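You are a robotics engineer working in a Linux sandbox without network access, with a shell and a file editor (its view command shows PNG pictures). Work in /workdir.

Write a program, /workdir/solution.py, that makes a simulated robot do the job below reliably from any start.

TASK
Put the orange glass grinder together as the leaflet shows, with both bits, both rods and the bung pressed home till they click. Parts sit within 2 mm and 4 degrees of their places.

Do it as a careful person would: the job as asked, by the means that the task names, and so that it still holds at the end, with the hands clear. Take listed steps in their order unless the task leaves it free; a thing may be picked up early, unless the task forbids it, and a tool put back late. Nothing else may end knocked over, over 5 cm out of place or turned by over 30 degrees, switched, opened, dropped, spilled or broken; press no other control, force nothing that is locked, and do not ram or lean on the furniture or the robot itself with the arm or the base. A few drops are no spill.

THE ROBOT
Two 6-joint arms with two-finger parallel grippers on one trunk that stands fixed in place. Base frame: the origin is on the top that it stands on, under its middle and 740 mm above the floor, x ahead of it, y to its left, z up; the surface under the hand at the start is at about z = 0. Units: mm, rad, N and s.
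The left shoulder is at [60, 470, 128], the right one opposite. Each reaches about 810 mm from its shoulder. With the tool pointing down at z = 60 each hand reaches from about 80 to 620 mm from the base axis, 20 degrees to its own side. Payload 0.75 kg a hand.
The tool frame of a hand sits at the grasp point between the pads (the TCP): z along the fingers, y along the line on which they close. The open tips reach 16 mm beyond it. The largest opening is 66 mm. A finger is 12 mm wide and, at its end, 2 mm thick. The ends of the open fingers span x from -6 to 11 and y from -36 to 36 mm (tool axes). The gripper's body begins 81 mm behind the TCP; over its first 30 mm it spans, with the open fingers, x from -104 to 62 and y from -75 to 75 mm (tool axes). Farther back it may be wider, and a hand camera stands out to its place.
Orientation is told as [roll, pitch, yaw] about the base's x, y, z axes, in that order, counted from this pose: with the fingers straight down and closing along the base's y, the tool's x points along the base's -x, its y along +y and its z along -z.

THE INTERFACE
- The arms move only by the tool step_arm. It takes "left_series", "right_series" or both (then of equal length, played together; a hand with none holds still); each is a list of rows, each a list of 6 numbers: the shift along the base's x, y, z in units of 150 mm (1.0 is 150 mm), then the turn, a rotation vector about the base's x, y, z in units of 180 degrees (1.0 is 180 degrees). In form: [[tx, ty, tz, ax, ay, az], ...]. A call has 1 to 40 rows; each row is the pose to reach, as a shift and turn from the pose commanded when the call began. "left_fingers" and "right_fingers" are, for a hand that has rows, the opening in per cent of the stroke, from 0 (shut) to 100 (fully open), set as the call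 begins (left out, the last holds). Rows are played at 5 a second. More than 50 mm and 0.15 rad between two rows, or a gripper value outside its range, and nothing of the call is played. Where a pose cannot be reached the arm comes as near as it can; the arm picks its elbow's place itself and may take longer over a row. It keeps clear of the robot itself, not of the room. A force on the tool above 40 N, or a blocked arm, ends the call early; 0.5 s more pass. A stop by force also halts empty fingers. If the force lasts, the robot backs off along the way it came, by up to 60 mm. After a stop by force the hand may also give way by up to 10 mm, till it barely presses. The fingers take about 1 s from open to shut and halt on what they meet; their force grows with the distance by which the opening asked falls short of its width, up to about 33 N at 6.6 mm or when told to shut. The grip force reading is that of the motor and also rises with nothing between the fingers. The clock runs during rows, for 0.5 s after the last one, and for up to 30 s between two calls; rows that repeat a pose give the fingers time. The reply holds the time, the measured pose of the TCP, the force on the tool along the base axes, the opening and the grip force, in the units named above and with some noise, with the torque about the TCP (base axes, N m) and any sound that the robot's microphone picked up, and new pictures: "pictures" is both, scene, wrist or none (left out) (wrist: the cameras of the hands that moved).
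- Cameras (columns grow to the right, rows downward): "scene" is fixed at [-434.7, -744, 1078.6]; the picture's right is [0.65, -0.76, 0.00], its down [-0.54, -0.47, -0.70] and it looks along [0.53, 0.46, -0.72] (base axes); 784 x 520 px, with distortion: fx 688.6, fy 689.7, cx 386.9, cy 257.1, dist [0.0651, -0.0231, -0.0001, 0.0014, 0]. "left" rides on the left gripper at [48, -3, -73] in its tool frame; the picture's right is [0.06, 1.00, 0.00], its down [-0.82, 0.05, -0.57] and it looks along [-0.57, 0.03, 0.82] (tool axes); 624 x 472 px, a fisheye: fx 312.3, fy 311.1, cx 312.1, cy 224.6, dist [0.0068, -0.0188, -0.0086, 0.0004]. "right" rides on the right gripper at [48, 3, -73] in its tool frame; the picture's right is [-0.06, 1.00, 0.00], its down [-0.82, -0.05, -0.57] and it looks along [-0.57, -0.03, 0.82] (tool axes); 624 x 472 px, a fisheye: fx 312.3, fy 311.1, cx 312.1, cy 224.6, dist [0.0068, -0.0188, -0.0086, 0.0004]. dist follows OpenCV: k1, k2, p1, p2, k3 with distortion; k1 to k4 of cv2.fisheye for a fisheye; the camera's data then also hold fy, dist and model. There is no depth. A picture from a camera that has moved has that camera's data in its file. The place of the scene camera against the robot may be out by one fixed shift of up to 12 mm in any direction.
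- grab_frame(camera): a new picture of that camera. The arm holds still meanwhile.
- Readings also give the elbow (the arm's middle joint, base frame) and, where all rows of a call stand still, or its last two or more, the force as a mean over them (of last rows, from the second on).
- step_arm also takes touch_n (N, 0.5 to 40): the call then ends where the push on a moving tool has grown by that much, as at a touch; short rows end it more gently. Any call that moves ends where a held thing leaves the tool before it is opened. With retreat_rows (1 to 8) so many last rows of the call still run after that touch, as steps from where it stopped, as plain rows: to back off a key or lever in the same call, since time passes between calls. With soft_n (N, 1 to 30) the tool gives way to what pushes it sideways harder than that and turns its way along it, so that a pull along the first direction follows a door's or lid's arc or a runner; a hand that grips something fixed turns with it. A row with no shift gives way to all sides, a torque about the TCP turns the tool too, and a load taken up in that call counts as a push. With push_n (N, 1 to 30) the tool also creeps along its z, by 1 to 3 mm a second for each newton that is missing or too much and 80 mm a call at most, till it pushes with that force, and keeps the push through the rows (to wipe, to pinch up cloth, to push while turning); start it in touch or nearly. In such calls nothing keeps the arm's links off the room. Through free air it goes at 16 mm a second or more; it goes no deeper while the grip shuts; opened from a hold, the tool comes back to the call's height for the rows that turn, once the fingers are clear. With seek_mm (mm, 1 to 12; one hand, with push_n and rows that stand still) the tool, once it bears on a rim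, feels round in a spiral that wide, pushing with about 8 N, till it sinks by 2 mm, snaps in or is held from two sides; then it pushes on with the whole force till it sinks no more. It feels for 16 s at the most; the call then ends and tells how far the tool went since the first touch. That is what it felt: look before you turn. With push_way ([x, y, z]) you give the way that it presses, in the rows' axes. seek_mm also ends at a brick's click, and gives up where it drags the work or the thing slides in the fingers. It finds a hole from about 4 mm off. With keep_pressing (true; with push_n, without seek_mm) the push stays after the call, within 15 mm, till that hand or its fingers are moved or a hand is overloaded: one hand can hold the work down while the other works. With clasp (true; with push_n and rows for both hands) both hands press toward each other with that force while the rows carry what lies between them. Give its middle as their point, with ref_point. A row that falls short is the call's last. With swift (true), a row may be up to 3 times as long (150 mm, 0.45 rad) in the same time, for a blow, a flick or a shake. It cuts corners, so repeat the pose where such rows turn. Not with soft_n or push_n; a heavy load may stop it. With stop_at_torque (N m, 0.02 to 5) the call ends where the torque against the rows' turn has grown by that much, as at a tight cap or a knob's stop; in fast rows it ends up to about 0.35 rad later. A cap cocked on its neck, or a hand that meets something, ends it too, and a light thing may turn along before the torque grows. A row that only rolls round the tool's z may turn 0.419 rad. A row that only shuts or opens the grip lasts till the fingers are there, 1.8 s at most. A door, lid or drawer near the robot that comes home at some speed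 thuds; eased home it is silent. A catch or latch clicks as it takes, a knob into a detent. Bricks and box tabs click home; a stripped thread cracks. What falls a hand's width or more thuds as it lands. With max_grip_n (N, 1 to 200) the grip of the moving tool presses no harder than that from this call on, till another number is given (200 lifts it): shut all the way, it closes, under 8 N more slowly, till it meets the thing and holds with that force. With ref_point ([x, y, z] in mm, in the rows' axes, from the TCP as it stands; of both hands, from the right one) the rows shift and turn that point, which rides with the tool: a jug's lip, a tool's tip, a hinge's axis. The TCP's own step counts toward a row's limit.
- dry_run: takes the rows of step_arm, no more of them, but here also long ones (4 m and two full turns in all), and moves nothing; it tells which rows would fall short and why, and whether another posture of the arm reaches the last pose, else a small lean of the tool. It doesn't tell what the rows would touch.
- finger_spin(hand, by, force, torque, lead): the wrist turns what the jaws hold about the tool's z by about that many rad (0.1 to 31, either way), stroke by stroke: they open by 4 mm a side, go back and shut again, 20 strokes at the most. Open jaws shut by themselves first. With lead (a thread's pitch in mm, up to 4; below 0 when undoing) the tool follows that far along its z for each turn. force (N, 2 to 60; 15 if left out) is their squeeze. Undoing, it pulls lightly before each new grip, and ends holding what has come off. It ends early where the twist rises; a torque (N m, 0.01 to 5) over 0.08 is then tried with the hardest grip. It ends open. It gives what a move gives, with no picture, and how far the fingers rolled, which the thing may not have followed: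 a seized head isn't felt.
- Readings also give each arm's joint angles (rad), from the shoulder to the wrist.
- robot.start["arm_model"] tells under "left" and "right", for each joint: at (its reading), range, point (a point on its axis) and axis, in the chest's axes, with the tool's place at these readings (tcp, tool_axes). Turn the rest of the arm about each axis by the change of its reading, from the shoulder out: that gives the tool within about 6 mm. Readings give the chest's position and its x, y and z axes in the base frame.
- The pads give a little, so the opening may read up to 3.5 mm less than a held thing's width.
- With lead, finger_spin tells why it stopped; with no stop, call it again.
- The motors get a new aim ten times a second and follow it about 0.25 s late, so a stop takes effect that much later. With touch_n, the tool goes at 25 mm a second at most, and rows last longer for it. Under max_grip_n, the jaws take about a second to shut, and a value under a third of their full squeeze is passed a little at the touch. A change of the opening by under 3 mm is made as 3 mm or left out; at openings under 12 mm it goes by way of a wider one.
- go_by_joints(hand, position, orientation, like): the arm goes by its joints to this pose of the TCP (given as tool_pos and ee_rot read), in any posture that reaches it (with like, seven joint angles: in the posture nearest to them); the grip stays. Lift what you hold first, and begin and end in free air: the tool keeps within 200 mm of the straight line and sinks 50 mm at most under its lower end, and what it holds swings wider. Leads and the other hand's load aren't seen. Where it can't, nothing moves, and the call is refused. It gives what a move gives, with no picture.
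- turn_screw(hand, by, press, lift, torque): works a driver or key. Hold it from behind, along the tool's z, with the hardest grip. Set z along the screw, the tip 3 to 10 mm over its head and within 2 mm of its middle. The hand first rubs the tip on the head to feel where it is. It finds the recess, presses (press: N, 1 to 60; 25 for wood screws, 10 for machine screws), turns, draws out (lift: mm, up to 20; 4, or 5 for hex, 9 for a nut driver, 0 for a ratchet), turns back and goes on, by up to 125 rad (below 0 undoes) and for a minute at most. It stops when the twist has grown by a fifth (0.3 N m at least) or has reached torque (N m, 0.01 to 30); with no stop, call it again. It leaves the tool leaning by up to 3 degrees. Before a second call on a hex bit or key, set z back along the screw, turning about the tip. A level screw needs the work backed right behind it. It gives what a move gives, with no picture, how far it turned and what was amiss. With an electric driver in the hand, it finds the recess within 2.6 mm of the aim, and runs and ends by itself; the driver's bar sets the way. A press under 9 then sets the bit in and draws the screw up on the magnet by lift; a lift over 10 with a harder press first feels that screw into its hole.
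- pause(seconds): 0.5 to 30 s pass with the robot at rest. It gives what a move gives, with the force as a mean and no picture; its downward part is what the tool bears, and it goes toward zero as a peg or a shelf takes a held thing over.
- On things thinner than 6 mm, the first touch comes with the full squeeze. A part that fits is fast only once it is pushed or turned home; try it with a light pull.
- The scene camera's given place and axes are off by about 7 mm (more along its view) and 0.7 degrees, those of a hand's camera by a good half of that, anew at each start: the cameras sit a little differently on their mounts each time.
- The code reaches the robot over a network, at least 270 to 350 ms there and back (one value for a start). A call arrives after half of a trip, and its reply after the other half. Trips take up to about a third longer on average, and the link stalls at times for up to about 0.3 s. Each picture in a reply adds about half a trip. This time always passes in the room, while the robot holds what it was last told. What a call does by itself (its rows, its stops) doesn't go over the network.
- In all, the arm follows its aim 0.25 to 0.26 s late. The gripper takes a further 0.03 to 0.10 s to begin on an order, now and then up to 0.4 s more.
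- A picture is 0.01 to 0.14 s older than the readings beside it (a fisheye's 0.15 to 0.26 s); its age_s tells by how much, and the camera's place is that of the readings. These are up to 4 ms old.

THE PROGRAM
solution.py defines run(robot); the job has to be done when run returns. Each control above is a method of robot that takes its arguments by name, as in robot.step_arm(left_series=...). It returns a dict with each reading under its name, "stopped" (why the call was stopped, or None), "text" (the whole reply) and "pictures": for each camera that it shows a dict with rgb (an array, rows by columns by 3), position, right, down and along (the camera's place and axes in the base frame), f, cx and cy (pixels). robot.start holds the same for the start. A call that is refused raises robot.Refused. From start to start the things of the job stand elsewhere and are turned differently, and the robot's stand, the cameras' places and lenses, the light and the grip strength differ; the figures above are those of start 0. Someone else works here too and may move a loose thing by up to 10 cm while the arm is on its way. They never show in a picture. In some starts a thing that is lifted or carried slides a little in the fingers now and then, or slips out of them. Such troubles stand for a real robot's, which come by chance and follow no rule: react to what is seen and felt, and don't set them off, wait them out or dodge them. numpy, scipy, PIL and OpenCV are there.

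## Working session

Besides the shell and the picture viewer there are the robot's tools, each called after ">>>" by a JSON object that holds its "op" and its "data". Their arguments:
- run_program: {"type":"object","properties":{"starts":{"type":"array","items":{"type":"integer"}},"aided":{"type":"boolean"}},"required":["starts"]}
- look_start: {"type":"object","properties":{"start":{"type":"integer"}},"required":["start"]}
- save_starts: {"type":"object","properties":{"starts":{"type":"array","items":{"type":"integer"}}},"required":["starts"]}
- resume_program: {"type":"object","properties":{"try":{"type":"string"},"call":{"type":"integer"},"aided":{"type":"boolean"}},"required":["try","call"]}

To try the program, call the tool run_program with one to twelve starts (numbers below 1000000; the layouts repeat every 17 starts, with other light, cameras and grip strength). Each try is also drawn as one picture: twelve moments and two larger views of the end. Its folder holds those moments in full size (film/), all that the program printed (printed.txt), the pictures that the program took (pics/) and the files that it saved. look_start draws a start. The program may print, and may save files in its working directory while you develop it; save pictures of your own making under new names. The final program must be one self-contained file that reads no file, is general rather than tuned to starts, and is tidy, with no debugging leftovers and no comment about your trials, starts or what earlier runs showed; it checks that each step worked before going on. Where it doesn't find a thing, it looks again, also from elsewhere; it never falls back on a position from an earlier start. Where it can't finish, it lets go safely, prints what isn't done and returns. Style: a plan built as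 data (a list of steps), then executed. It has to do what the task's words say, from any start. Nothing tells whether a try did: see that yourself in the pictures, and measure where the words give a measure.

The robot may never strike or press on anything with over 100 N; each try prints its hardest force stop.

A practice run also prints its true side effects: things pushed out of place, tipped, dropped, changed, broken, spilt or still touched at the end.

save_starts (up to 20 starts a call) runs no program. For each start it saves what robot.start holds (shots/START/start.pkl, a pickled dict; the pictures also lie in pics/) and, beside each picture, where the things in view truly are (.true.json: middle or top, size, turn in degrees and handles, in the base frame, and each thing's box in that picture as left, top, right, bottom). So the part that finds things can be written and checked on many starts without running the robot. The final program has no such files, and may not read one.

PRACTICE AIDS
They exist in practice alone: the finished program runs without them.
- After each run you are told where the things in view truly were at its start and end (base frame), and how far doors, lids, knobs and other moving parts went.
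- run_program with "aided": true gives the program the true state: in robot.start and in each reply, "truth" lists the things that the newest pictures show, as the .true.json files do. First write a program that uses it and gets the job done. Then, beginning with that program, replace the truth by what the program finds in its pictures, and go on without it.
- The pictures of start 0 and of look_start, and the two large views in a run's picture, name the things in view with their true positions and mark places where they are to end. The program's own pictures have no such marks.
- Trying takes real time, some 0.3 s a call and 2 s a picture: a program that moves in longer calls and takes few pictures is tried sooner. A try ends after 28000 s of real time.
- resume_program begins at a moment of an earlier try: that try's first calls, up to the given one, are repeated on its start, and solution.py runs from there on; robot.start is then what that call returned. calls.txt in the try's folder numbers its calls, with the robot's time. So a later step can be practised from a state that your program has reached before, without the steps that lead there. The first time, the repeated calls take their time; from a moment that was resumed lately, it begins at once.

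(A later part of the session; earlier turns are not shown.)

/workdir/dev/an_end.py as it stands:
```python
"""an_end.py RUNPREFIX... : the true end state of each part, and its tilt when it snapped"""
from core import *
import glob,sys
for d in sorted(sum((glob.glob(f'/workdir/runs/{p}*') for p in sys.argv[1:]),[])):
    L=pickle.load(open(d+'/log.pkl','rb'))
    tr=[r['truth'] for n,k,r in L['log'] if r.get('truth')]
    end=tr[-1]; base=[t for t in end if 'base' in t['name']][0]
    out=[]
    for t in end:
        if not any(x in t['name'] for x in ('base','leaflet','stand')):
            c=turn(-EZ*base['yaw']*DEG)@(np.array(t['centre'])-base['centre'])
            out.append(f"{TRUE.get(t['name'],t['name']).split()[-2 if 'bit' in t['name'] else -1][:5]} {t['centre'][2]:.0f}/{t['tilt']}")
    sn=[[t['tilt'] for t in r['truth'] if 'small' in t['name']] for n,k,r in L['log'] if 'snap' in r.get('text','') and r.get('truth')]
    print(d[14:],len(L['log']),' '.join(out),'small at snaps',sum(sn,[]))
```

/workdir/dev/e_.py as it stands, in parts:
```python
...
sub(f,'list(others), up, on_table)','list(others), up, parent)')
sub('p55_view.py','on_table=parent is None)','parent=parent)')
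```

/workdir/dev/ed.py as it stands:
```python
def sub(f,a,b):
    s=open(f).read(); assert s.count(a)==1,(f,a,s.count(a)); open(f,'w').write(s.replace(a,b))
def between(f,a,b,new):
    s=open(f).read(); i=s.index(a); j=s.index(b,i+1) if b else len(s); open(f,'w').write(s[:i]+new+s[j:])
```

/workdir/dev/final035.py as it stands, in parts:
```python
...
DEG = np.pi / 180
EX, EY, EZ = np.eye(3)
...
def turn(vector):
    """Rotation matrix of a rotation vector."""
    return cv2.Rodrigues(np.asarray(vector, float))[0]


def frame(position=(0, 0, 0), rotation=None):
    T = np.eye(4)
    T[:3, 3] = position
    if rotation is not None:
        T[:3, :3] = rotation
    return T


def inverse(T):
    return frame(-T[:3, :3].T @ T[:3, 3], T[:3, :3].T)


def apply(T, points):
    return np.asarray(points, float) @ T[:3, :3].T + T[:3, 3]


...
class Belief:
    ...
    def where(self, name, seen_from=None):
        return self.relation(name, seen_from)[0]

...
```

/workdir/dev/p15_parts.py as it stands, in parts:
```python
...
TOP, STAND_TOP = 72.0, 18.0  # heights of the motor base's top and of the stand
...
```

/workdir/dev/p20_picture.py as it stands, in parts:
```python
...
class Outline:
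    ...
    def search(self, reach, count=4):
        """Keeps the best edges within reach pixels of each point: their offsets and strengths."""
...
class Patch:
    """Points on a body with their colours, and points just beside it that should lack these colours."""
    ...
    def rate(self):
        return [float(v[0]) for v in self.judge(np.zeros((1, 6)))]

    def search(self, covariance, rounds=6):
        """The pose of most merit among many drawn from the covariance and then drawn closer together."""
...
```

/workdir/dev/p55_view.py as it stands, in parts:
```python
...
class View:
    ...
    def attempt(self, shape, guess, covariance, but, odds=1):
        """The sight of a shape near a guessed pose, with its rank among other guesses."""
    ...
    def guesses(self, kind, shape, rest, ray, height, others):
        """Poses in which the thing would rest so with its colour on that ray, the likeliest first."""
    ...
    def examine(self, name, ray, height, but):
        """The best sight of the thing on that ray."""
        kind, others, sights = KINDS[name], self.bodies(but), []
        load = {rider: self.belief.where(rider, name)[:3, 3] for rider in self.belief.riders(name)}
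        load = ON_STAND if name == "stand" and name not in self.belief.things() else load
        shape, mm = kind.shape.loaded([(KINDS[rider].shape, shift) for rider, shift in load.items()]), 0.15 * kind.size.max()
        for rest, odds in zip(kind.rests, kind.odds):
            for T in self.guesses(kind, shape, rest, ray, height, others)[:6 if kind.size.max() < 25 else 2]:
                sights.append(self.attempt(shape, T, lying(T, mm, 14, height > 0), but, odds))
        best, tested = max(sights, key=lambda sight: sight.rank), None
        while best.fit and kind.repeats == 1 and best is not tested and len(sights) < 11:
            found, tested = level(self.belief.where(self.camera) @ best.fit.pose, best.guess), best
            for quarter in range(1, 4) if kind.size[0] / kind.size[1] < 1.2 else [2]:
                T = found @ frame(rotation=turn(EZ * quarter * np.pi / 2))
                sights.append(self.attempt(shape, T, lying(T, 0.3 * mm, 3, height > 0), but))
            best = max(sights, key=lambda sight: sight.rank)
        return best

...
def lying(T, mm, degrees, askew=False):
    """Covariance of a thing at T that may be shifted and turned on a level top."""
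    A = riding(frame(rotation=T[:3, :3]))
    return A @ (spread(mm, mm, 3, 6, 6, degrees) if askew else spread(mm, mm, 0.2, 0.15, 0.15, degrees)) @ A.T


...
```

```bash
cd /workdir/dev; cat mkcases.py t_find.py t_dbg.py; ls ../runs | tail -20; cat p40_arm.py p60_room.py
```

```text
"""caches looks at loose small things with their true tilts"""
from core import *
import sys
cases=[]
for d in sorted(glob.glob('/workdir/runs/0[23]*')):
    if not os.path.exists(d+'/log.pkl'): continue
    run=d.split('/')[-1]
    L=pickle.load(open(d+'/log.pkl','rb'))
    if 'views' not in L: continue
    log=L['log']; del L; count=collections.Counter(); out=0
    try:
      for v,p,W in logged_views(run,lambda v:not v['held']):
        tr=log[v['call']-1][2].get('truth') or []; cam=W[v['hand']+' camera']; want=[]
        for t in tr:
            n=TRUE.get(t['name'],'first rod' if 'rod' in t['name'] else 'shield')
            if n in('base','stand','leaflet','pan','grid') or t['centre'][2]>30: continue
            P=apply(inverse(cam),t['centre']); dist=np.linalg.norm(P)
            if dist>480 or not p.shows(p.project(P[None]))[0]: continue
            key=(n,round(t['tilt']/30),int(dist>260)+int(dist>135))
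            if count[key]>=(1 if t['tilt']<10 else 4): continue
            count[key]+=1; want.append((n,np.array(t['centre']),t['tilt'],t['yaw'],dist))
        if want:
            dat=log[v['call']-1][2]['pictures'][v['hand']]; raw=cv2.imdecode(dat['rgb'],1)
            gain=p.rgb.reshape(-1,3).sum(0,dtype=float)/raw.reshape(-1,3).sum(0)
            cases.append(dict(run=run,call=v['call'],hand=v['hand'],data=dat,gain=gain,clear=cv2.imencode('.png',p.clear)[1],W=W,want=want)); out+=len(want)
    except Exception as e: print('err',e)
    print(run,out,flush=True)
pickle.dump(cases,open('/workdir/tmp/cases.pkl','wb'))
c=collections.Counter((w[0],round(w[2]/10)*10) for k in cases for w in k['want']); print(sorted(c.items()))
"""t_find.py NAME EVERY [v]: find() on the cached cases, the thing unknown"""
from core import *
import sys,time
name=sys.argv[1]; kind=KINDS[name]; every=int(sys.argv[2]); i=0; tally=collections.Counter(); t0=time.time()
for k in pickle.load(open('/workdir/tmp/cases.pkl','rb')):
    for n,c,tilt,yaw,dist in k['want']:
        if n!=name: continue
        i+=1
        if tilt<10 and i%every: continue
        v=case_view(k,[x for x in KINDS if KINDS[x] is kind and x in k['W'] and (x==name and k['W'][x][2,3]<40 or k['W'][x][2,2]<.5)])
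        b=v.belief; keep=[]; L=View.learn
        v.learn=lambda name,sight,limit=60:(keep.append(sight),L(v,name,sight,limit))[1]
        ok=v.find(name); res='none'
        if ok:
            T=b.where(name); got=np.degrees(np.arccos(np.clip(T[2,2],-1,1))); err=np.linalg.norm((apply(T,kind.middle)-c)[:2])
            res='ok' if abs(got-tilt)<20 and err<30 else 'wrong'
        tally[(round(tilt/45)*45,'near' if dist<260 else 'far',res)]+=1
        if res!='ok' and dist<260 or len(sys.argv)>3: print(k['run'],k['call'],tilt,round(dist),res,f"got {got:.0f} err {err:.0f} {keep[-1].score:.2f}x{keep[-1].agreement:.2f} s{keep[-1].support:.0f}" if ok else '')
print(sorted(tally.items()),round((time.time()-t0)/sum(tally.values()),2),'s each')
"""t_dbg.py NAME RUN:CALL...: blobs and sights"""
from core import *
import sys
C={f"{k['run']}:{k['call']}":k for k in pickle.load(open('/workdir/tmp/cases.pkl','rb'))}; name=sys.argv[1]; kind=KINDS[name]; ims=[]
for a in sys.argv[2:]:
    k=C[a]; v=case_view(k,[x for x in KINDS if KINDS[x] is kind and x in k['W'] and (x==name and k['W'][x][2,3]<40 or k['W'][x][2,2]<.5)])
    n,c,tilt,yaw,dist=[w for w in k['want'] if w[0]==name][0]; true=unit(apply(inverse(v.belief.where(v.camera)),c)); fits=[]
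    print(a,{n:k['W'][n][:3,3].round() for n in k['W'] if KINDS.get(n) is kind},c)
    for ray,h in v.blobs(kind,[name]):
        s=v.examine(name,ray,h,[name]); fits+=[s.fit] if s.fit else []
        print('  ',v.picture.project(ray).round(),round(angle_between(ray,true)*dist),round(h),f"{s.score:.2f}x{s.agreement:.2f} s{s.support:.0f} sh{s.share:.2f}",s.good,round(s.guess[2,2],2))
    im=draw(v.picture,fits,1); m=np.max([v.picture.likeness(c) for c in kind.colours],0)>.5; im2=im//2; im2[m&(v.picture.clear>0)]=255; ims+=[im,im2]
cv2.imwrite('/workdir/tmp/a.png',grid_(ims,2 if len(ims)<3 else 4)[:, :])
032_start5
032_start6
032_start7
033_start10
033_start11
033_start12
033_start13
033_start8
033_start9
034_start0
034_start2
034_start4
035_start100
035_start101
035_start103
035_start99
036_start1
036_start3
036_start5
036_start7


# ------------------------------------------------------------------ the arms

UPPER_ARM, FOREARM, HAND = np.array([59.55, 0, 300.0]), 300.0, 199.75
TOOL_AXES = np.array([[0, 0, 1], [0, 1, 0], [-1, 0, 0.0]])
LOW = np.array([-3.05, -1.81, -1.33, -3.05, 0.0, -3.05])
HIGH = np.array([3.05, 1.22, 1.53, 3.05, 2.19, 3.05])
MM_PER_RAD = np.array([450, 500, 400, 200, 200, 100.0])
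STIFFNESS = np.array([150, 200, 310, 80, 125, 40.0]) * 1000  # N mm / rad
DOWN = np.diag([-1.0, 1, -1])


def about(axis, angles):
    """Rotation matrices about the x, y or z axis (0, 1, 2) for an array of angles."""
    R = np.zeros(np.shape(angles) + (3, 3))
    i, j = (axis + 1) % 3, (axis + 2) % 3
    R[..., axis, axis] = 1
    R[..., i, i] = R[..., j, j] = np.cos(angles)
    R[..., j, i] = np.sin(angles)
    R[..., i, j] = -np.sin(angles)
    return R


def links(q):
    """Elbow, wrist and tool frame, counted from the shoulder, for one or many sets of joint angles."""
    upper = about(2, q[..., 0]) @ about(1, q[..., 1])
    lower = upper @ about(1, q[..., 2])
    hand = lower @ about(0, q[..., 3]) @ about(1, q[..., 4]) @ about(0, q[..., 5])
    elbow = upper @ UPPER_ARM
    wrist = elbow + FOREARM * lower[..., 0]
    T = np.zeros(q.shape[:-1] + (4, 4))
    T[..., :3, :3], T[..., :3, 3], T[..., 3, 3] = hand @ TOOL_AXES, wrist + HAND * hand[..., 0], 1
    return elbow, wrist, T


def forward(q):
    return links(q)[2]


def backward(T):
    """Joint angles for tool frames counted from the shoulder; out of reach, the arm is stretched."""
    wrist = T[..., :3, 3] - HAND * T[..., :3, 2]
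    far, upper = np.linalg.norm(wrist, axis=-1), np.linalg.norm(UPPER_ARM)
    rise = np.arcsin(wrist[..., 2] / far)
    at_shoulder = np.arccos(np.clip((upper ** 2 + far ** 2 - FOREARM ** 2) / (2 * upper * far), -1, 1))
    at_wrist = np.arccos(np.clip((FOREARM ** 2 + far ** 2 - upper ** 2) / (2 * FOREARM * far), -1, 1))
    waist = np.arctan2(wrist[..., 1], wrist[..., 0])
    shoulder = np.arctan2(UPPER_ARM[2], UPPER_ARM[0]) - rise - at_shoulder
    R = about(1, rise - at_wrist) @ about(2, -waist) @ T[..., :3, :3] @ TOOL_AXES.T
    return np.stack([waist, shoulder, at_wrist - rise - shoulder, np.arctan2(R[..., 1, 0], -R[..., 2, 0]),
                     np.arccos(np.clip(R[..., 0, 0], -1, 1)), np.arctan2(R[..., 0, 1], R[..., 0, 2])], -1)


def jacobian(q):
    """The nudge of the tool for a turn of each joint."""
    T = inverse(forward(q)) @ forward(q + 1e-6 * np.eye(6))
    return np.c_[T[:, :3, 3], T[:, 2, 1], T[:, 0, 2], T[:, 1, 0]].T / 1e-6


def over(waist, reach, height, lean=0):
    """Joint angles with the tool at that reach and height, leaning outward by so many degrees."""
    return backward(frame(rotation=turn(EZ * waist * DEG)) @ frame((reach, 0, height - 128), turn(-EY * lean * DEG) @ DOWN))


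def dead_band(q):
    """How far each joint sags from its aim, and by how much more the aim must lead it before it turns."""
    reach = np.hypot(*links(q)[1][:2])
    return np.array([0, 0.053 * reach, 6.5, 0, 0, 0]) * 1e-3, np.array([3, 6 + 0.032 * reach, 3, 3.5, 4.5, 3.5]) * 1e-3


class Arm:
    """One arm in its own joint angles: where they are and what they are told."""

    WORTH_TURNING_BACK = np.array([1, 5, 3, 2, 2, 2]) * 1e-3

    def __init__(self, robot, name):
        self.robot, self.name = robot, name
        self.side = 1 if name == "left" else -1
        self.shoulder = frame(np.add(robot.start["arm_model"][name]["point"][1], robot.start["chest position"]))
        self.bias, self.heard = np.zeros(6), []
        self.read(robot.start)
        self.lose_aim()

    def read(self, reply):
        self.reply = reply
        rotation = Rotation.from_euler("xyz", reply[self.name + "_ee_rot"]).as_matrix() @ DOWN
        self.joints = backward(inverse(self.shoulder) @ frame(reply[self.name + "_tool_pos"], rotation))
        self.opening = reply[self.name + "_grip_width"]
        self.force = np.array(reply[self.name + "_force"])
        self.heard += re.findall("heard:(.*)", reply.get("text", ""))

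    def lose_aim(self):
        """After the robot has moved the aim by itself, it can only be guessed."""
        self.aim, self.aim_known = self.joints - dead_band(self.joints)[0] + self.bias, False

    def regain_aim(self):
        """Sets an unknown aim outright to where the arm stands."""
        if not self.aim_known:
            self.bias = np.zeros(6)
            self.lose_aim()
            T = self.shoulder @ forward(self.aim)
            try:
                self.read(self.robot.go_by_joints(hand=self.name, position=T[:3, 3].tolist(), like=list(self.reply[self.name + "_joint angles"]),
                                                  orientation=Rotation.from_matrix(T[:3, :3] @ DOWN).as_euler("xyz").tolist()))
                self.aim_known = True
            except self.robot.Refused:
                pass

    def lead(self, path):
        """Aims that take the joints along the path in spite of their friction, and which way each is driven last."""
        aims, anchor, aim, driven = [], self.joints, self.aim, np.zeros(6)
        for q in path:
            sag, play = dead_band(q)
            way = np.sign(q - anchor)
            back = way * (aim - anchor + sag - self.bias) < 0
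            moved = np.abs(q - anchor) > np.where(back, self.WORTH_TURNING_BACK, 0.0007)
            aim = np.where(moved, q - sag + self.bias + way * play, aim)
            anchor, driven = np.where(moved, q, anchor), np.where(moved, way, driven)
            aims.append(aim)
        return np.array(aims), driven

    def send(self, aims, opening=None, **options):
        """Plays the aims, with rows put in where they lie too far apart; tells why it stopped early."""
        rows = [self.aim]
        for aim in aims:
            d = offset(forward(rows[-1]), forward(aim))
            n = int(max(np.linalg.norm(d[:3]) / 46, np.linalg.norm(d[3:]) / 0.14)) + 1
            rows += list(np.linspace(rows[-1], aim, n + 1)[1:])
        rows = np.array(rows[1:])
        if opening is not None:
            options[self.name + "_fingers"] = float(np.clip(opening / 0.66, 0, 100))
        while len(rows):
            start, T = forward(self.aim), forward(rows[:40])
            turns = Rotation.from_matrix(T[:, :3, :3] @ start[:3, :3].T).as_rotvec()
            n = int(np.argmax(np.r_[np.linalg.norm(turns, axis=1), 4] > 2.9))
            series = np.c_[(T[:, :3, 3] - start[:3, 3]) / 150, turns / np.pi][:n]
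            self.read(self.robot.step_arm(**{self.name + "_series": series.tolist()}, **options))
            self.aim, rows = rows[n - 1], rows[n:]
            astray = "out of reach" in self.reply["text"] or np.abs(self.aim - self.joints).max() > 0.16
            if self.reply["stopped"] or astray:
                self.lose_aim()
                return self.reply["stopped"] or ("the arm fell short of its way" if astray else None)
        return None

    def follow(self, path, **options):
        """Moves through free air along the path of joint angles, and learns from where the joints come to rest."""
        before = self.joints
        aims, driven = self.lead(path)
        stopped = self.send(np.vstack([aims, aims[-1], aims[-1]]), **options)
        if not stopped:
            sag, play = dead_band(self.joints)
            miss = self.aim - self.joints + sag - driven * play - self.bias
            turned = (driven != 0) & (np.abs(self.joints - before) > 0.004)
            stuck = (driven != 0) & (miss * driven > 0)
            self.bias += np.where(turned | stuck, [0.4, 0.8, 0.6, 0.4, 0.4, 0.4] * miss, 0)
        return stopped


# ------------------------------------------------------------------ keeping clear of things

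def finger_span(z):
    """From where to where a finger reaches along the tool's x."""
    return max(-2 - 0.37 * (16 - z), -30), min(8 + 0.19 * (16 - z) + 0.35 * max(0, -25 - z), 28)


def pad_edges(opening):
    """Points along the edges of the fingers' inner faces, as spheres of no size."""
    return np.array([(x, side * opening / 2, z, 0) for z in range(16, -30, -3) for x in finger_span(z) for side in (1, -1)])


def hand_spheres(opening):
    """The gripper as spheres (x, y, z, radius) in tool axes, the roomier the farther from the tips."""
    spheres = []
    for z in (15, 11, 6, 0, -7, -15, -25, -37, -50, -66):
        thick, (far, near) = min(2 + 0.4 * (15 - z), 26), finger_span(z)
        for x in np.linspace(far + thick / 2, near - thick / 2, 3):
            spheres += [(x, side * (opening + thick) / 2, z, thick / 2 + 0.03 * (15 - z)) for side in (1, -1)]
    for x, y, z in itertools.product(np.linspace(-88, 46, 7), np.linspace(-59, 59, 6), (-97, -130)):
        spheres.append((x, y, z, 23))
    return np.array(spheres + [(54, 0, -84, 26), (0, 0, -165, 55)])


def body_spheres(shape):
    """A held thing as spheres that fill the box round it."""
    low, high = shape.bounds
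    radius = min(high - low) / 2
    axes = [np.linspace(a + radius, b - radius, int(np.ceil((b - a - 2 * radius) / 14)) + 1) for a, b in zip(low, high)]
    return np.array([(*p, radius) for p in itertools.product(*axes)])


class Room:
    """What an arm has to keep clear of: the table, the robot itself, and things as (shape, pose) pairs."""

    def __init__(self, belief, hand, things, other_arm=np.zeros((0, 4))):
        self.belief, self.hand, self.balls = belief, hand, other_arm
        self.things = [(shape, inverse(T), *shape.bounds) for shape, T in things + [(FIXED, np.eye(4))]]

    def gaps(self, points, radii):
        """The free room round spheres, up to 40 mm."""
        flat, radii = points.reshape(-1, 3), np.broadcast_to(radii, points.shape[:-1]).ravel()
        gaps = np.minimum(flat[:, 2] - radii, 40)
        for shape, back, low, high in self.things:
            local = apply(back, flat)
            near = np.flatnonzero(np.maximum(low - local, local - high).max(1) < gaps + radii)
            gaps[near] = np.minimum(gaps[near], shape.distance(local[near]) - radii[near])
        for ball in self.balls:
            gaps = np.minimum(gaps, np.linalg.norm(flat - ball[:3], axis=1) - ball[3] - radii)
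        return gaps.reshape(points.shape[:-1])

    def clearance(self, q, spheres):
        """The least free room round the arm and these spheres on its tool, for each row of joint angles."""
        elbow, wrist, T = self.belief.links_at(self.hand, q)
        forearm = wrist[:, None] + np.linspace(0, 1, 5)[:, None] * (elbow - wrist)[:, None]
        points = spheres[:, :3] @ T[:, :3, :3].transpose(0, 2, 1) + T[:, None, :3, 3]
        return self.gaps(np.concatenate([points, forearm], 1), np.r_[spheres[:, 3], [55] * 5]).min(1)

    @staticmethod
    def detours(start, goal):
        """Corners for a way from start to goal: first the plain ones, then ones drawn at random."""
        up, rng = np.array([0, -1, 0, 0, 1, 0.0]), np.random.default_rng(0)
        for a, b in sorted(itertools.product((0, 0.08, 0.16, 0.3, 0.5), repeat=2), key=sum):
            yield [start + a * up, goal + b * up]
        for (reach, height, lean), a in itertools.product(((300, 300, 0), (200, 300, 0), (420, 330, 15), (200, 380, 5)), (0, 0.1)):
            yield [start + a * up, *[np.r_[q[0], over(0, reach, height, lean)[1:5], q[5]] for q in (start, goal)], goal + a * up]
        for _ in range(250):
            high = over(0, rng.uniform(200, 450), rng.uniform(230, 380), rng.uniform(0, 25))
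            high[0] = start[0] + rng.random() * (goal[0] - start[0]) + rng.normal(0, 0.35)
            a, b = rng.choice((0, 0.08, 0.16, 0.3), 2)
            yield [start + a * up, np.r_[high[:5], start[5]], np.r_[high[:5], goal[5]], goal + b * up]

    def route(self, start, goal, spheres):
        """A path of joint angles that keeps clear of things, or None."""
        ends = self.clearance(np.array([start, goal]), spheres)
        low, high = np.minimum(LOW + 0.12, np.minimum(start, goal)), np.maximum(HIGH - 0.12, np.maximum(start, goal))
        best = (-np.inf, None)
        for count, detour in enumerate(self.detours(start, goal)):
            corners = [start, *np.clip(detour, low, high), goal]
            path = np.vstack([[start]] + [np.linspace(a, b, int(np.linalg.norm((b - a) * MM_PER_RAD) / 14) + 2)[1:]
                                          for a, b in zip(corners, corners[1:]) if np.any(a != b)])
            gone = np.r_[0, np.cumsum(np.linalg.norm(np.diff(path, axis=0) * MM_PER_RAD, axis=1))]
            wanted = np.minimum(35, np.minimum(ends[0] - 1 + 0.2 * gone, ends[1] - 1 + 0.2 * (gone[-1] - gone)))
            clearance = self.clearance(path, spheres)
            spare = np.min(clearance - wanted)
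            if spare > best[0] and clearance.min() > min(*ends, 12) - 4:
                best = (spare, path)
            if best[0] >= -0.1 * max(0, count - 30):
                break
        return best[1]


def strain(q):
    """How ill postures suit the arm; infinite where it cannot take them."""
    margin = np.minimum(q - LOW, HIGH - q)
    cost = 8 * np.maximum(0, 0.45 - margin[..., 2]) ** 2 + 6 * np.maximum(0, 0.7 - margin[..., 4]) ** 2
    cost += 0.1 * q[..., 3] ** 2 + 0.02 * q[..., 5] ** 2 + 0.5 * np.maximum(0, 0.5 - margin[..., 5])
    return np.where((margin > [0.1, 0.1, 0.2, 0.6, 0.08, 0.15]).all(-1) & (q[..., 4] > 0.25), cost, np.inf)


def paced(path, pace=42):
    """Rows along a path, so many mm apart, eased in and out."""
    steps = np.abs(np.diff(path, axis=0))
    steps = np.maximum(np.linalg.norm(steps * MM_PER_RAD, axis=1), steps[:, 3:].max(1) * 330)
    gone = np.r_[0, np.cumsum(steps + 1e-9)]
    speeds = np.ones(int(gone[-1] / pace) + 3)
    speeds[0], speeds[-2:] = 0.5, (0.6, 0.25)
    marks = np.cumsum(speeds) / speeds.sum() * gone[-1]
    return np.stack([np.interp(marks, gone, column) for column in path.T], 1)
```

```bash
cd /workdir/dev; export OMP_NUM_THREADS=1; sed -i "s/or t\['centre'\]\[2\]>30: continue/or t['centre'][2]>(45 if n=='shield' else 30): continue/" mkcases.py; time python3 mkcases.py | tail -8; python3 t_find.py shield 1 v
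```

```text
034_start0 30
034_start2 16
034_start4 18
036_start1 6
036_start3 11
036_start5 13
036_start7 6
[(('bung', 0), 133), (('bung', 40), 10), (('bung', 90), 57), (('bung', 180), 8), (('first rod', 90), 14), (('large bit', 0), 141), (('large bit', 90), 8), (('shield', 90), 9), (('small bit', 0), 139), (('sponge', 0), 140)]
036_start5 187 90 415 none 
036_start5 189 90 474 none 
036_start5 192 90 451 ok got 94 err 5 0.49x0.65 s51
036_start5 195 90 241 none 
036_start5 197 90 309 ok got 94 err 1 0.54x0.77 s80
036_start5 200 90 219 none 
036_start5 210 90 238 none 
036_start5 214 90 218 none 
036_start5 226 90 127 none 
[((90, 'far', 'none'), 2), ((90, 'far', 'ok'), 2), ((90, 'near', 'none'), 5)] 0.96 s each
real	0m57.785s
user	0m54.670s
sys	0m2.956s
```

```bash
cd /workdir/dev; export OMP_NUM_THREADS=1; mkdir -p old36; cp p??_*.py old36/; python3 - <<'E'
from ed import *
sub('p55_view.py','''        for rest, odds in zip(kind.rests, kind.odds):
            for T in self.guesses(kind, shape, rest, ray, height, others)[:6 if kind.size.max() < 25 else 2]:
                sights.append(self.attempt(shape, T, lying(T, mm, 14, height > 0), but, odds))
''','''        for rest, odds in zip(kind.rests, kind.odds):
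            propped = kind.size.max() > 100 and rest is not kind.rests[0]  # what holds it up needn't be under the spot
            for under in (0, STAND_TOP / 2, STAND_TOP) if propped else (height,):
                for T in self.guesses(kind, shape, rest, ray, under, others)[:6 if kind.size.max() < 25 else 2]:
                    sights.append(self.attempt(shape, T, lying(T, mm, 14, under > 0), but, odds))
''')
E
sed -i 's/f"got {got:.0f} err {err:.0f} /f"got {got:.0f} err {err:.0f} dz {apply(T,kind.middle)[2]-c[2]:.1f} /' t_find.py; python3 t_find.py shield 1 v; python3 t_dbg.py shield 036_start5:195 036_start5:200 036_start5:210 036_start5:226
```

```text
036_start5 187 90 415 none 
036_start5 189 90 474 none 
036_start5 192 90 451 ok got 83 err 4 dz 5.5 0.65x0.79 s76
036_start5 195 90 241 none 
036_start5 197 90 309 ok got 90 err 3 dz 0.2 0.63x0.74 s97
036_start5 200 90 219 none 
036_start5 210 90 238 none 
036_start5 214 90 218 none 
036_start5 226 90 127 none 
[((90, 'far', 'none'), 2), ((90, 'far', 'ok'), 2), ((90, 'near', 'none'), 5)] 1.92 s each
036_start5:195 {'shield': array([337., 115.,  11.])} [299. 162.  20.]
   [326. 143.] 10 0 0.16x0.59 s24 sh0.81 False -0.07
   [ 24. 216.] 240 0 0.14x0.52 s5 sh0.28 False -0.07
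036_start5:200 {'shield': array([337., 115.,  11.])} [299. 162.  20.]
   [326. 102.] 27 0 0.18x0.59 s21 sh0.50 False -0.07
   [188. 364.] 185 0 0.08x0.43 s9 sh0.67 False 1.0
   [315. 217.] 54 0 0.12x0.45 s28 sh0.95 False 1.0
036_start5:210 {'shield': array([335., 114.,  11.])} [299. 162.  20.]
   [323. 108.] 25 0 0.18x0.51 s35 sh0.63 False -0.07
   [188. 358.] 195 0 0.08x0.44 s8 sh0.67 False 1.0
   [314. 214.] 57 0 0.12x0.47 s27 sh0.96 False 1.0
036_start5:226 {'shield': array([327., 127.,  12.])} [299. 162.  20.]
   [501.  96.] 48 0 0.70x0.73 s83 sh0.28 True -0.07
```

View /workdir/tmp/a.png

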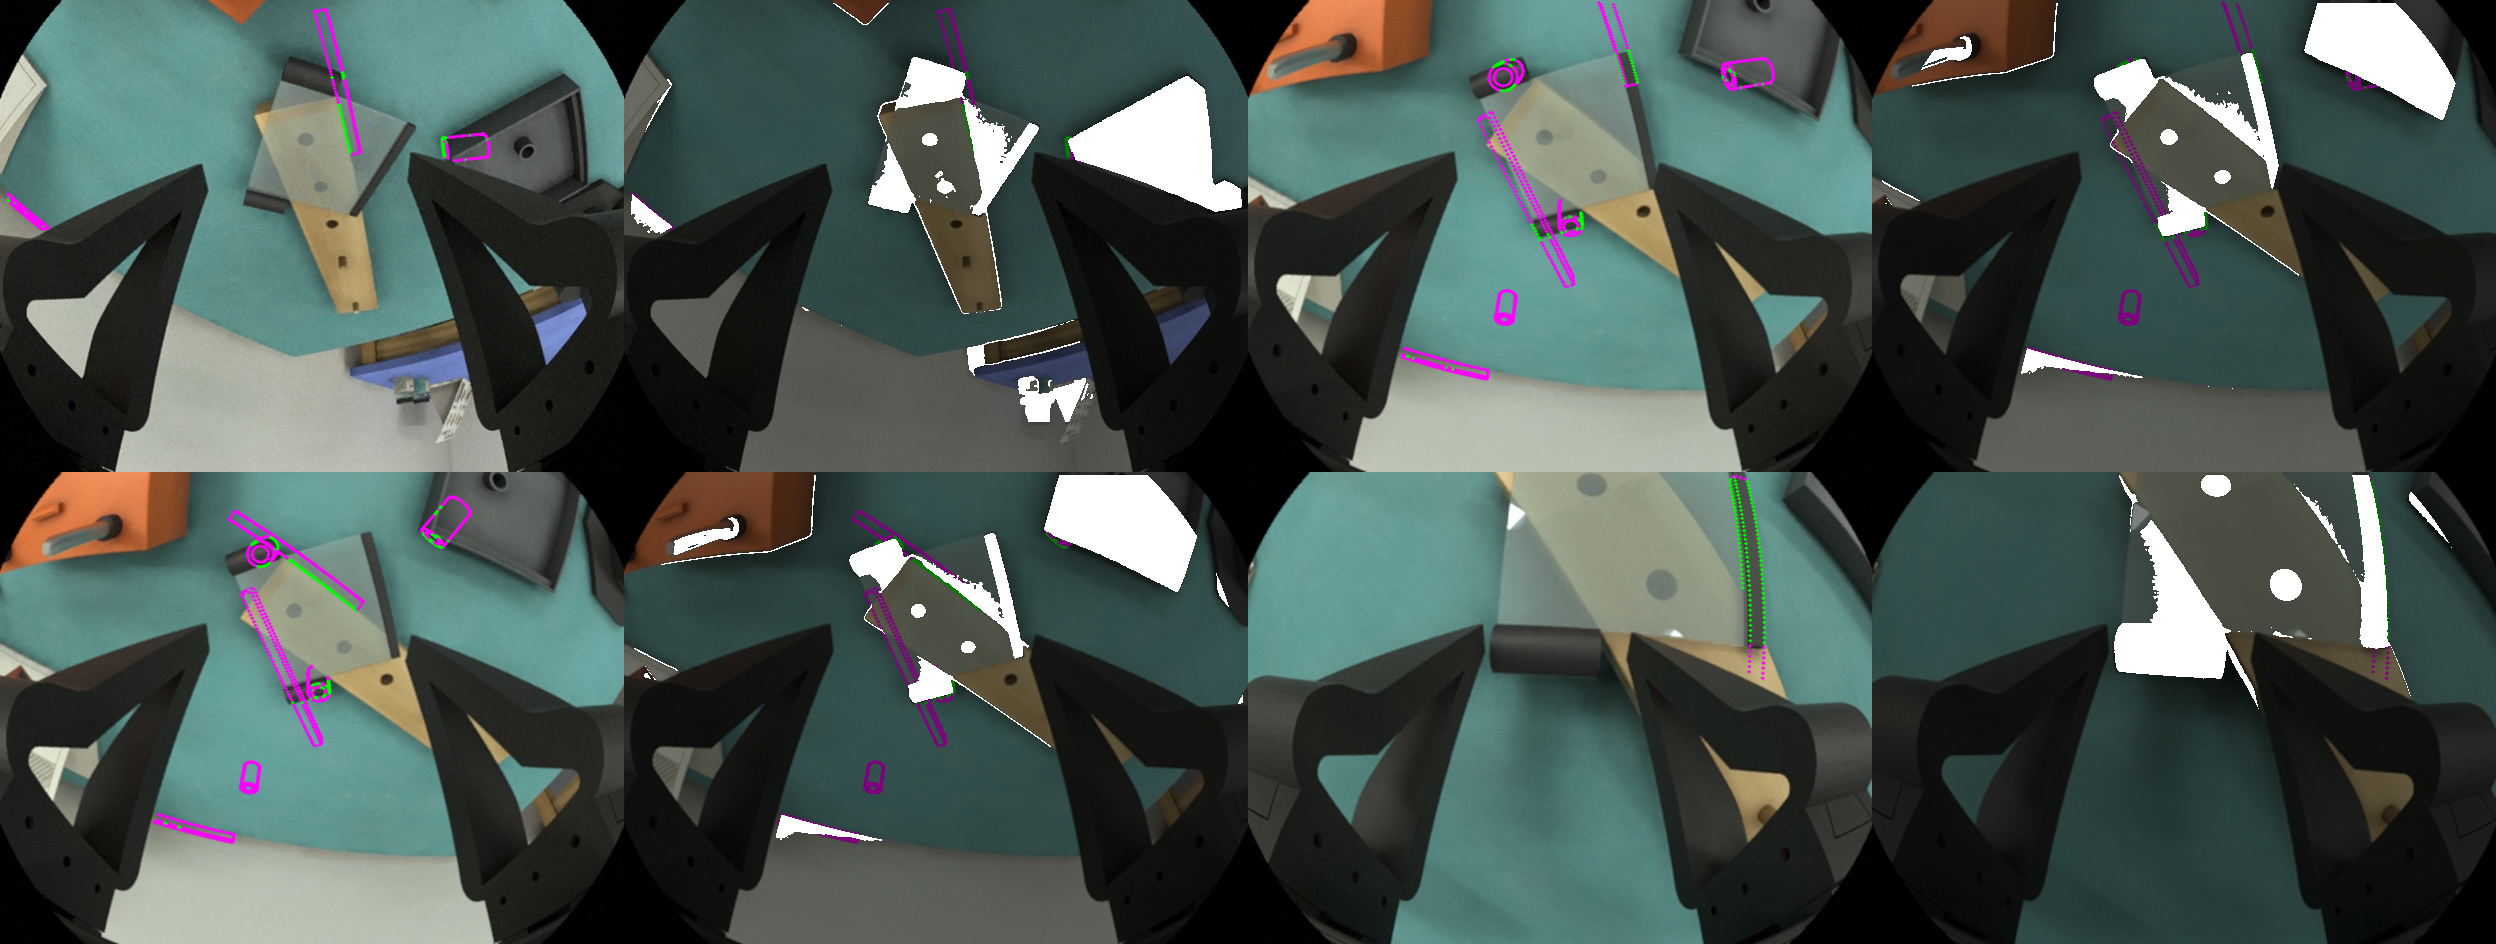

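```bash
cd /workdir/dev; export OMP_NUM_THREADS=1; python3 - <<'E'
from ed import *
between('p55_view.py','    def guesses(self','    def examine(self','''    def guesses(self, kind, shape, rest, ray, height, others):
        """Poses in which the thing would rest so with its colour on that ray, the likeliest first."""
        eye, rated, size = self.belief.where(self.camera), [], kind.size.max()
        same = kind.repeats if abs(rest[2, 2]) > 0.99 else 1
        for yaw in np.arange(0, 360 / same, 22.5 if size > 100 else 30) if same else [0]:
            T = frame((0, 0, height), turn(EZ * yaw * DEG)) @ rest
            middle, way = apply(T, kind.marked), eye[:3, :3] @ ray
            T = frame(eye[:3, 3] + way * (middle[2] - eye[2, 3]) / way[2] - middle) @ T
            patch = Patch(self.picture, shape, inverse(eye) @ T, others)
            for mm in (5,) if size < 100 else (35, 10) if rest is not kind.rests[0] else ():
                if len(patch.points) > 30:
                    patch = Patch(self.picture, shape, patch.search(lying(T, mm, 10), 3), others)
            rated.append((patch.rate()[0], eye @ patch.pose))
        return [T for _, T in sorted(rated, key=lambda pair: -pair[0])]

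''')
E
python3 t_find.py shield 1 v; python3 t_dbg.py shield 036_start5:195 036_start5:200 036_start5:210 036_start5:187
```

```text
036_start5 187 90 415 ok got 90 err 2 dz 0.1 0.70x0.71 s71
036_start5 189 90 474 ok got 90 err 1 dz 0.1 0.60x0.76 s41
036_start5 192 90 451 ok got 83 err 4 dz 5.4 0.65x0.79 s76
036_start5 195 90 241 ok got 89 err 3 dz 0.3 0.66x0.77 s127
036_start5 197 90 309 ok got 90 err 3 dz 0.2 0.63x0.74 s97
036_start5 200 90 219 ok got 101 err 5 dz -7.3 0.57x0.77 s105
036_start5 210 90 238 ok got 89 err 3 dz -0.8 0.58x0.75 s119
036_start5 214 90 218 ok got 100 err 3 dz -6.5 0.56x0.79 s103
036_start5 226 90 127 none 
[((90, 'far', 'ok'), 4), ((90, 'near', 'none'), 1), ((90, 'near', 'ok'), 4)] 3.97 s each
036_start5:195 {'shield': array([337., 115.,  11.])} [299. 162.  20.]
   [326. 143.] 10 0 0.66x0.77 s127 sh0.98 True -0.07
   [ 24. 216.] 240 0 0.10x0.34 s10 sh0.48 False 1.0
036_start5:200 {'shield': array([337., 115.,  11.])} [299. 162.  20.]
   [326. 102.] 27 0 0.57x0.77 s105 sh0.96 True -0.06
   [188. 364.] 185 0 0.08x0.43 s9 sh0.67 False 1.0
   [315. 217.] 54 0 0.51x0.83 s108 sh0.95 True -0.07
036_start5:210 {'shield': array([335., 114.,  11.])} [299. 162.  20.]
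   [323. 108.] 25 0 0.58x0.75 s119 sh0.98 True -0.07
   [188. 358.] 195 0 0.08x0.44 s8 sh0.67 False 1.0
   [314. 214.] 57 0 0.58x0.75 s119 sh0.98 True -0.07
036_start5:187 {'shield': array([281.,   5.,   0.])} [299. 162.  20.]
   [244. 149.] 20 10 0.70x0.71 s71 sh0.83 True -0.07
```

```bash
cd /workdir/dev; export OMP_NUM_THREADS=1; grep -h -B7 -A3 "circle.*force\|circle.*[Ss]top" ../runs/036*/notes.txt | cut -c1-170 | head -70; cat an_press.py
```

```text
[76]    seen [0.3 1.8 0.5] 
[78]    circle 1.3 4 [0.4 1.8 0.5] [ 1.  -2.7  3.1]  
[80]    circle 1.3 4 [0.4 1.8 0.6] [-2.5  3.1  2.2]  
[82]    circle 1.3 4 [0.4 1.6 0.4] [-2.1  6.4  8.7]  
[84]    circle 1.3 4 [0.1 0.6 0.1] [ 1.1 -2.3 16. ] CLICK 
[86]    circle 1.3 4 [0.3 0.6 0.3] [ 1.4 -8.7 21.5] CLICK 
[88]    circle 1.3 4 [0.4 0.6 0.6] [ 0.5 -1.6 19. ] CLICK 
[90]    circle 1.3 4 [0.3 0.6 0.3] [-0.8  5.  -0.9] CLICK stopped in row 11 (left hand): the force on the tool passed its limit at 40 N (the readings are from after the s
[94]    after True [0.18 1.06 0.73]
[96] second rod left -0.19 tilt -22 at [ 0.  0. 33.] w 10 False
[102]    close left [24.34  1.64 -0.96  0.39]
--
[158]    seen [0.6 2.4 2.7] 
[160]    circle 1.3 4 [0.5 2.1 2.1] [-0.7  1.9 -0.6]  
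[162]    circle 1.3 4 [0.4 1.8 1.9] [  5.7 -13.4  15. ]  
[164]    circle 1.3 4 [0.1 0.8 0.2] [ 2.9 -9.7 16.5] CLICK 
[166]    circle 1.3 4 [0.1 0.9 0.3] [-1.2  0.5 17.6] CLICK 
[168]    circle 1.3 4 [0.1 0.9 0.4] [-2.4  4.6 20.2] CLICK 
[170]    circle 1.3 4 [0.2 0.9 0.4] [-3.9  6.9 20.7] CLICK 
[172]    circle 1.3 4 [0.2 1.  0.5] [-0.1  0.9 -1. ] CLICK stopped in row 11 (left hand): the force on the tool passed its limit at 40 N (the readings are from after the 
[176]    after True [0.2  1.51 0.3 ]
[178] shield left 21.21 tilt 0 at [ 0.  0. 93.] w 5 True
[184]    close left [33.47  1.54  0.98  0.28]
--
[140]    circle 1.3 4 [0.4 2.5 1.5] [  2.7 -14.3  10.7]  
[142]    circle 1.3 4 [0.8 2.5 1.6] [-0.4 -4.5 10.2]  
[144]    circle 1.3 4 [0.8 2.5 1.6] [ 0.7 -4.5 12.7]  
[146]    circle 1.3 4 [0.4 1.4 0.4] [ 0.2 -4.6 17.6] CLICK 
[148]    circle 1.3 4 [0.3 1.2 0.4] [-0.8 -5.3 21. ] CLICK 
[150]    circle 1.3 4 [0.3 1.1 1.5] [-0.8 -0.2 19.3] CLICK 
[152]    circle 1.3 4 [ 1.5 -7.4  0.5] [-2.   3.5 21.7] CLICK 
[154]    circle 1.3 4 [0.5 1.9 0.8] [ 2.1 -7.5  3.6] CLICK stopped in row 3 (left hand): the force on the tool passed its limit at 40 N (the readings are from after the s
[158]    after True [0.78 2.58 0.12]
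[160] shield left 21.23 tilt 0 at [ 0.  0. 93.] w 5 True
[166]    close left [35.08  1.01  0.83  0.65]
"""an_press.py RUNPREFIX... : height / tilt @ force during each press"""
import glob,sys,re
for d in sorted(sum((glob.glob(f'/workdir/runs/{p}*') for p in sys.argv[1:]),[])):
    part=None; seq=[]
    for l in open(d+'/notes.txt').read().split('\n')+['']:
        m=re.search(r'circle 1\.3 \S+ \[(.*?)\] \[(.*?)\] ?(CLICK)? ?(stop)?',l)
        if m:
            a=[float(x) for x in m[1].split()]; f=[float(x) for x in m[2].split()]
            seq.append(f"{a[1]:.1f}/{a[2]:.0f}@{f[2]:.0f}{'*' if m[3] else ''}{'STOP' if m[4] else ''}")
        elif 'only' not in l and 'upright' not in l and seq: print(d[18:],part,*seq); seq=[]
        m=re.match(r'\[\d+\] (\w+(?: bit| rod)?) (left|right) ',l)
        if m: part=m[1]+' '+m[2][0]
```

```bash
cd /workdir/dev; export OMP_NUM_THREADS=1; python3 an_press.py 033 034 036 | cut -c1-170; python3 an_end.py 033 034 2>&1 | tail -14
```

```text
start10 bung l 4.9/4@-1 4.6/4@11 3.9/4@15 0.5/4@19* 0.6/3@25* 0.5/3@30* 0.5/3@28* 0.5/3@30* 0.5/2@28*
start10 large bit r 6.1/0@8 6.0/0@12 5.9/0@12 5.6/0@16 0.1/0@14* -0.4/0@24*
start10 small bit r 6.1/1@0 6.0/1@10 5.1/1@12 4.8/1@11 0.8/1@17* 0.7/1@23* 0.7/1@26*
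start10 first rod l 2.4/3@9 2.5/3@8 2.3/3@9 1.2/0@15* 1.0/0@18* 1.1/0@29*
start10 second rod l -0.0/6@5 0.4/3@9 0.2/3@12 -0.6/1@15* -0.7/1@18* -1.1/1@29*
start11 bung l 4.4/1@5 4.2/1@5 3.7/1@13 0.3/0@15* 0.1/0@18* 0.2/1@25*
start11 large bit r 15.0/1@-5 12.9/1@-1 7.7/1@16 2.2/0@9* 1.1/0@15* 0.4/2@28*
start11 small bit l 5.5/6@10 6.3/8@11 5.0/5@14 1.6/8@13* 0.1/0@22* 0.4/0@29*
start11 first rod l 2.6/1@1 2.4/1@10 1.5/0@6* 1.4/0@18* 1.2/1@21* 1.2/0@22* 1.3/1@26*
start11 second rod l 2.5/0@4 2.4/1@9 1.4/0@6* 1.4/1@21* 1.4/1@25*
start12 bung l 3.9/0@6 3.8/0@10 3.5/1@14 0.1/1@12* -0.4/0@23* -0.3/0@25*
start12 large bit r 4.6/0@-1 4.6/0@9 4.4/0@5 1.1/0@6* 0.6/0@22* 0.4/0@22* 0.4/0@26*
start12 small bit r 6.3/4@2 6.1/4@6 5.0/4@15 1.0/3@13* 0.1/2@20* 0.2/1@21* 0.4/1@26*
start12 first rod r 2.5/1@5 2.5/2@9 1.5/1@16* 1.4/0@12* 1.1/0@17* 1.7/0@18* -4.0/4@20* -6.8/1@24*
start12 second rod r 3.4/3@-1 3.2/3@1 2.9/4@10 1.8/2@12* 1.0/2@14* -5.7/0@13* -3.0/5@23* -3.3/6@28* -3.1/6@5* -3.2/5@9* -3.1/4@2* -3.0/5@4* -3.0/4@-3*
start13 bung l 4.2/1@1 4.2/1@7 3.7/1@13 0.0/0@12* -0.5/1@23* -0.5/1@26*
start8 bung l 4.1/1@4 3.8/1@10 3.5/1@15 0.0/1@16* -0.4/0@19* -0.5/1@24*
start8 large bit l 14.4/2@4 14.4/2@6 11.5/2@8 6.5/1@14 0.8/2@20* 0.1/2@28*
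start8 small bit l 7.0/4@11 6.2/4@3 5.1/4@8 1.1/3@10* 0.8/1@22* 0.7/1@23* 0.7/1@22* 0.7/1@34*
start8 first rod l 2.1/1@2 2.0/1@10 0.8/0@10* 0.8/0@15* 0.6/0@21* 1.0/0@19* 1.1/0@27*
start8 second rod l 2.4/0@10 2.5/1@10 2.2/1@14 1.3/1@20* 1.2/0@21* 1.2/0@27*
start9 bung l 4.5/1@2 4.3/1@9 3.4/1@13 0.1/1@15* -0.1/1@22* -0.2/0@24* -0.2/0@28*
start9 large bit r 6.3/0@9 6.2/0@12 6.1/0@11 5.7/0@14 0.3/1@11* -0.2/1@23* -0.2/1@28*
start9 small bit r 7.3/3@8 7.0/3@7 6.2/3@8 4.6/1@14 0.8/1@19* 1.1/1@18* 1.2/1@22* 1.2/1@33*
start9 first rod l 1.8/1@2 1.6/1@9 0.6/1@8* 0.6/0@17* 0.6/0@23* 0.5/0@27*
start9 second rod l 2.6/1@5 2.4/1@10 2.4/0@9 1.3/1@11* 1.3/1@17* 1.4/1@18* 1.4/1@28*
start0 bung r 2.4/0@2 2.3/0@7 2.1/0@13 1.9/0@17 1.8/0@17 1.4/0@20 1.6/0@29 1.7/0@26 1.7/0@27 1.8/0@30 1.8/1@27 1.8/0@26 1.8/0@21
start0 bung l 1.5/0@9 1.5/0@13 1.4/1@13 1.4/1@19 1.6/0@20 1.5/0@20 1.6/1@25 1.6/1@28 1.6/1@30 2.0/1@2STOP
start0 bung l 1.7/2@3 1.6/1@2 1.5/1@14 1.4/1@18 1.4/1@22 0.9/1@18 1.1/0@24 1.6/0@3STOP
start0 bung r 1.9/0@6 1.8/0@9 1.8/0@8 1.6/0@14 1.6/0@18 1.4/0@20 1.6/0@20 1.6/0@25 1.6/0@28 1.6/1@39 1.6/1@34 1.6/1@33 1.6/0@33
start0 bung l 1.9/2@5 1.7/1@11 1.6/1@6 1.1/2@19 0.6/1@23 0.8/1@23 1.0/1@30 1.1/1@24 1.1/1@30 1.2/1@35 1.2/1@33 1.2/1@31 1.3/1@36
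start0 large bit r 6.9/1@1 6.8/1@8 6.5/1@4 5.8/1@16 0.3/0@11* -0.1/1@22* 0.2/0@24* 0.2/0@23* 0.2/0@-2*STOP
start0 small bit r 5.2/3@9 5.2/3@7 4.8/2@16 1.3/3@11* 0.4/1@19* 0.6/0@26*
start0 first rod l 2.0/2@5 2.0/2@9 1.8/2@12 0.9/2@16* 0.8/2@19* 0.9/2@21* -21.0/2@19* -26.6/2@24*
start2 bung l 6.0/2@5 5.6/2@9 4.0/2@12 0.2/1@8* -0.3/0@15* -0.4/0@32*
start2 large bit r 7.0/1@4 6.9/1@4 6.7/1@11 5.7/1@18 0.3/0@17* 0.2/0@24*
start2 small bit r 5.6/0@4 5.6/0@7 5.2/0@15 2.4/0@11 0.2/0@18 0.7/0@22 0.6/0@24 0.5/0@22 0.5/1@31 0.5/1@30 0.5/1@32 0.6/1@32 0.8/1@5STOP
start4 bung l 4.4/1@6 4.3/1@10 3.5/1@12 -0.1/0@15* -0.2/0@22* -0.3/0@26*
start1 first rod l 1.8/0@3 1.8/1@2 1.6/0@9 0.6/0@16* 0.6/0@22* 0.6/1@19* 0.6/0@-1*STOP
start1 second rod l 2.1/2@-1 1.8/2@15 0.8/0@16* 0.9/0@18* 0.9/0@20* 0.9/0@21* 1.0/0@-1*STOP
start3 first rod l 2.7/1@8 2.5/1@3 2.5/1@10 1.5/0@16* 1.3/0@23* 1.7/1@21* 1.4/0@29*
start3 second rod l 2.5/2@11 2.5/2@10 2.5/2@13 1.4/0@18* 1.2/0@21* 1.1/2@19* -7.4/0@22* 1.9/1@4*STOP
start5 first rod l 2.0/0@5 1.8/0@7 0.9/0@7* 0.9/0@20* 0.7/0@21* 0.8/0@22* 0.6/0@28*
start5 second rod l 2.7/2@6 2.6/2@8 2.4/1@10 1.5/0@20* 1.2/0@22* 1.1/0@22* 0.8/1@32*
start7 first rod l 1.9/3@9 1.7/3@11 1.6/3@13 0.8/2@18* 0.9/2@18* 0.8/2@27*
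start7 second rod l 2.7/0@5 2.6/0@7 2.4/0@13 1.5/0@13* 0.7/1@18* 1.2/0@22* 1.2/0@29*
033_start10 726 pan 85/0 grid 103/0 spong 99/0 shiel 133/0 large 105/0 small 131/0 bung 101/1 rod 96/0 rod 96/0 small at snaps [0, 0, 1, 1, 1]
033_start11 670 pan 85/0 grid 103/0 spong 99/0 shiel 133/0 large 105/0 small 131/0 bung 101/0 rod 96/0 rod 96/0 small at snaps [0, 0, 6, 0, 0]
033_start12 717 pan 85/0 grid 103/0 spong 99/0 shiel 133/0 large 105/0 small 131/0 bung 101/0 rod 96/0 rod 96/0 small at snaps [0, 0, 4, 1, 1]
033_start13 450 pan 85/0 grid 103/0 spong 99/0 shiel 69/0 large 9/90 small 15/0 bung 100/0 rod 42/0 rod 42/0 small at snaps [0]
033_start8 744 pan 85/0 grid 103/0 spong 99/0 shiel 133/0 large 105/0 small 131/1 bung 101/0 rod 96/0 rod 96/0 small at snaps [0, 0, 4, 1, 1]
033_start9 849 pan 85/0 grid 103/0 spong 99/0 shiel 133/0 large 105/0 small 131/1 bung 101/0 rod 96/0 rod 96/0 small at snaps [0, 0, 1, 1, 1]
034_start0 1433 pan 85/0 grid 103/0 spong 99/0 shiel 69/0 large 105/0 small 131/1 bung 108/180 rod 7/94 rod 96/0 small at snaps [0, 4, 1]
034_start2 663 pan 85/0 grid 103/0 spong 99/0 shiel 69/0 large 105/0 small 131/0 bung 101/0 rod 42/0 rod 7/94 small at snaps [0, 0]
034_start4 587 pan 85/0 grid 103/0 spong 23/0 shiel 69/0 small 15/0 bung 100/0 rod 42/0 rod 42/0 small at snaps [0]
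```

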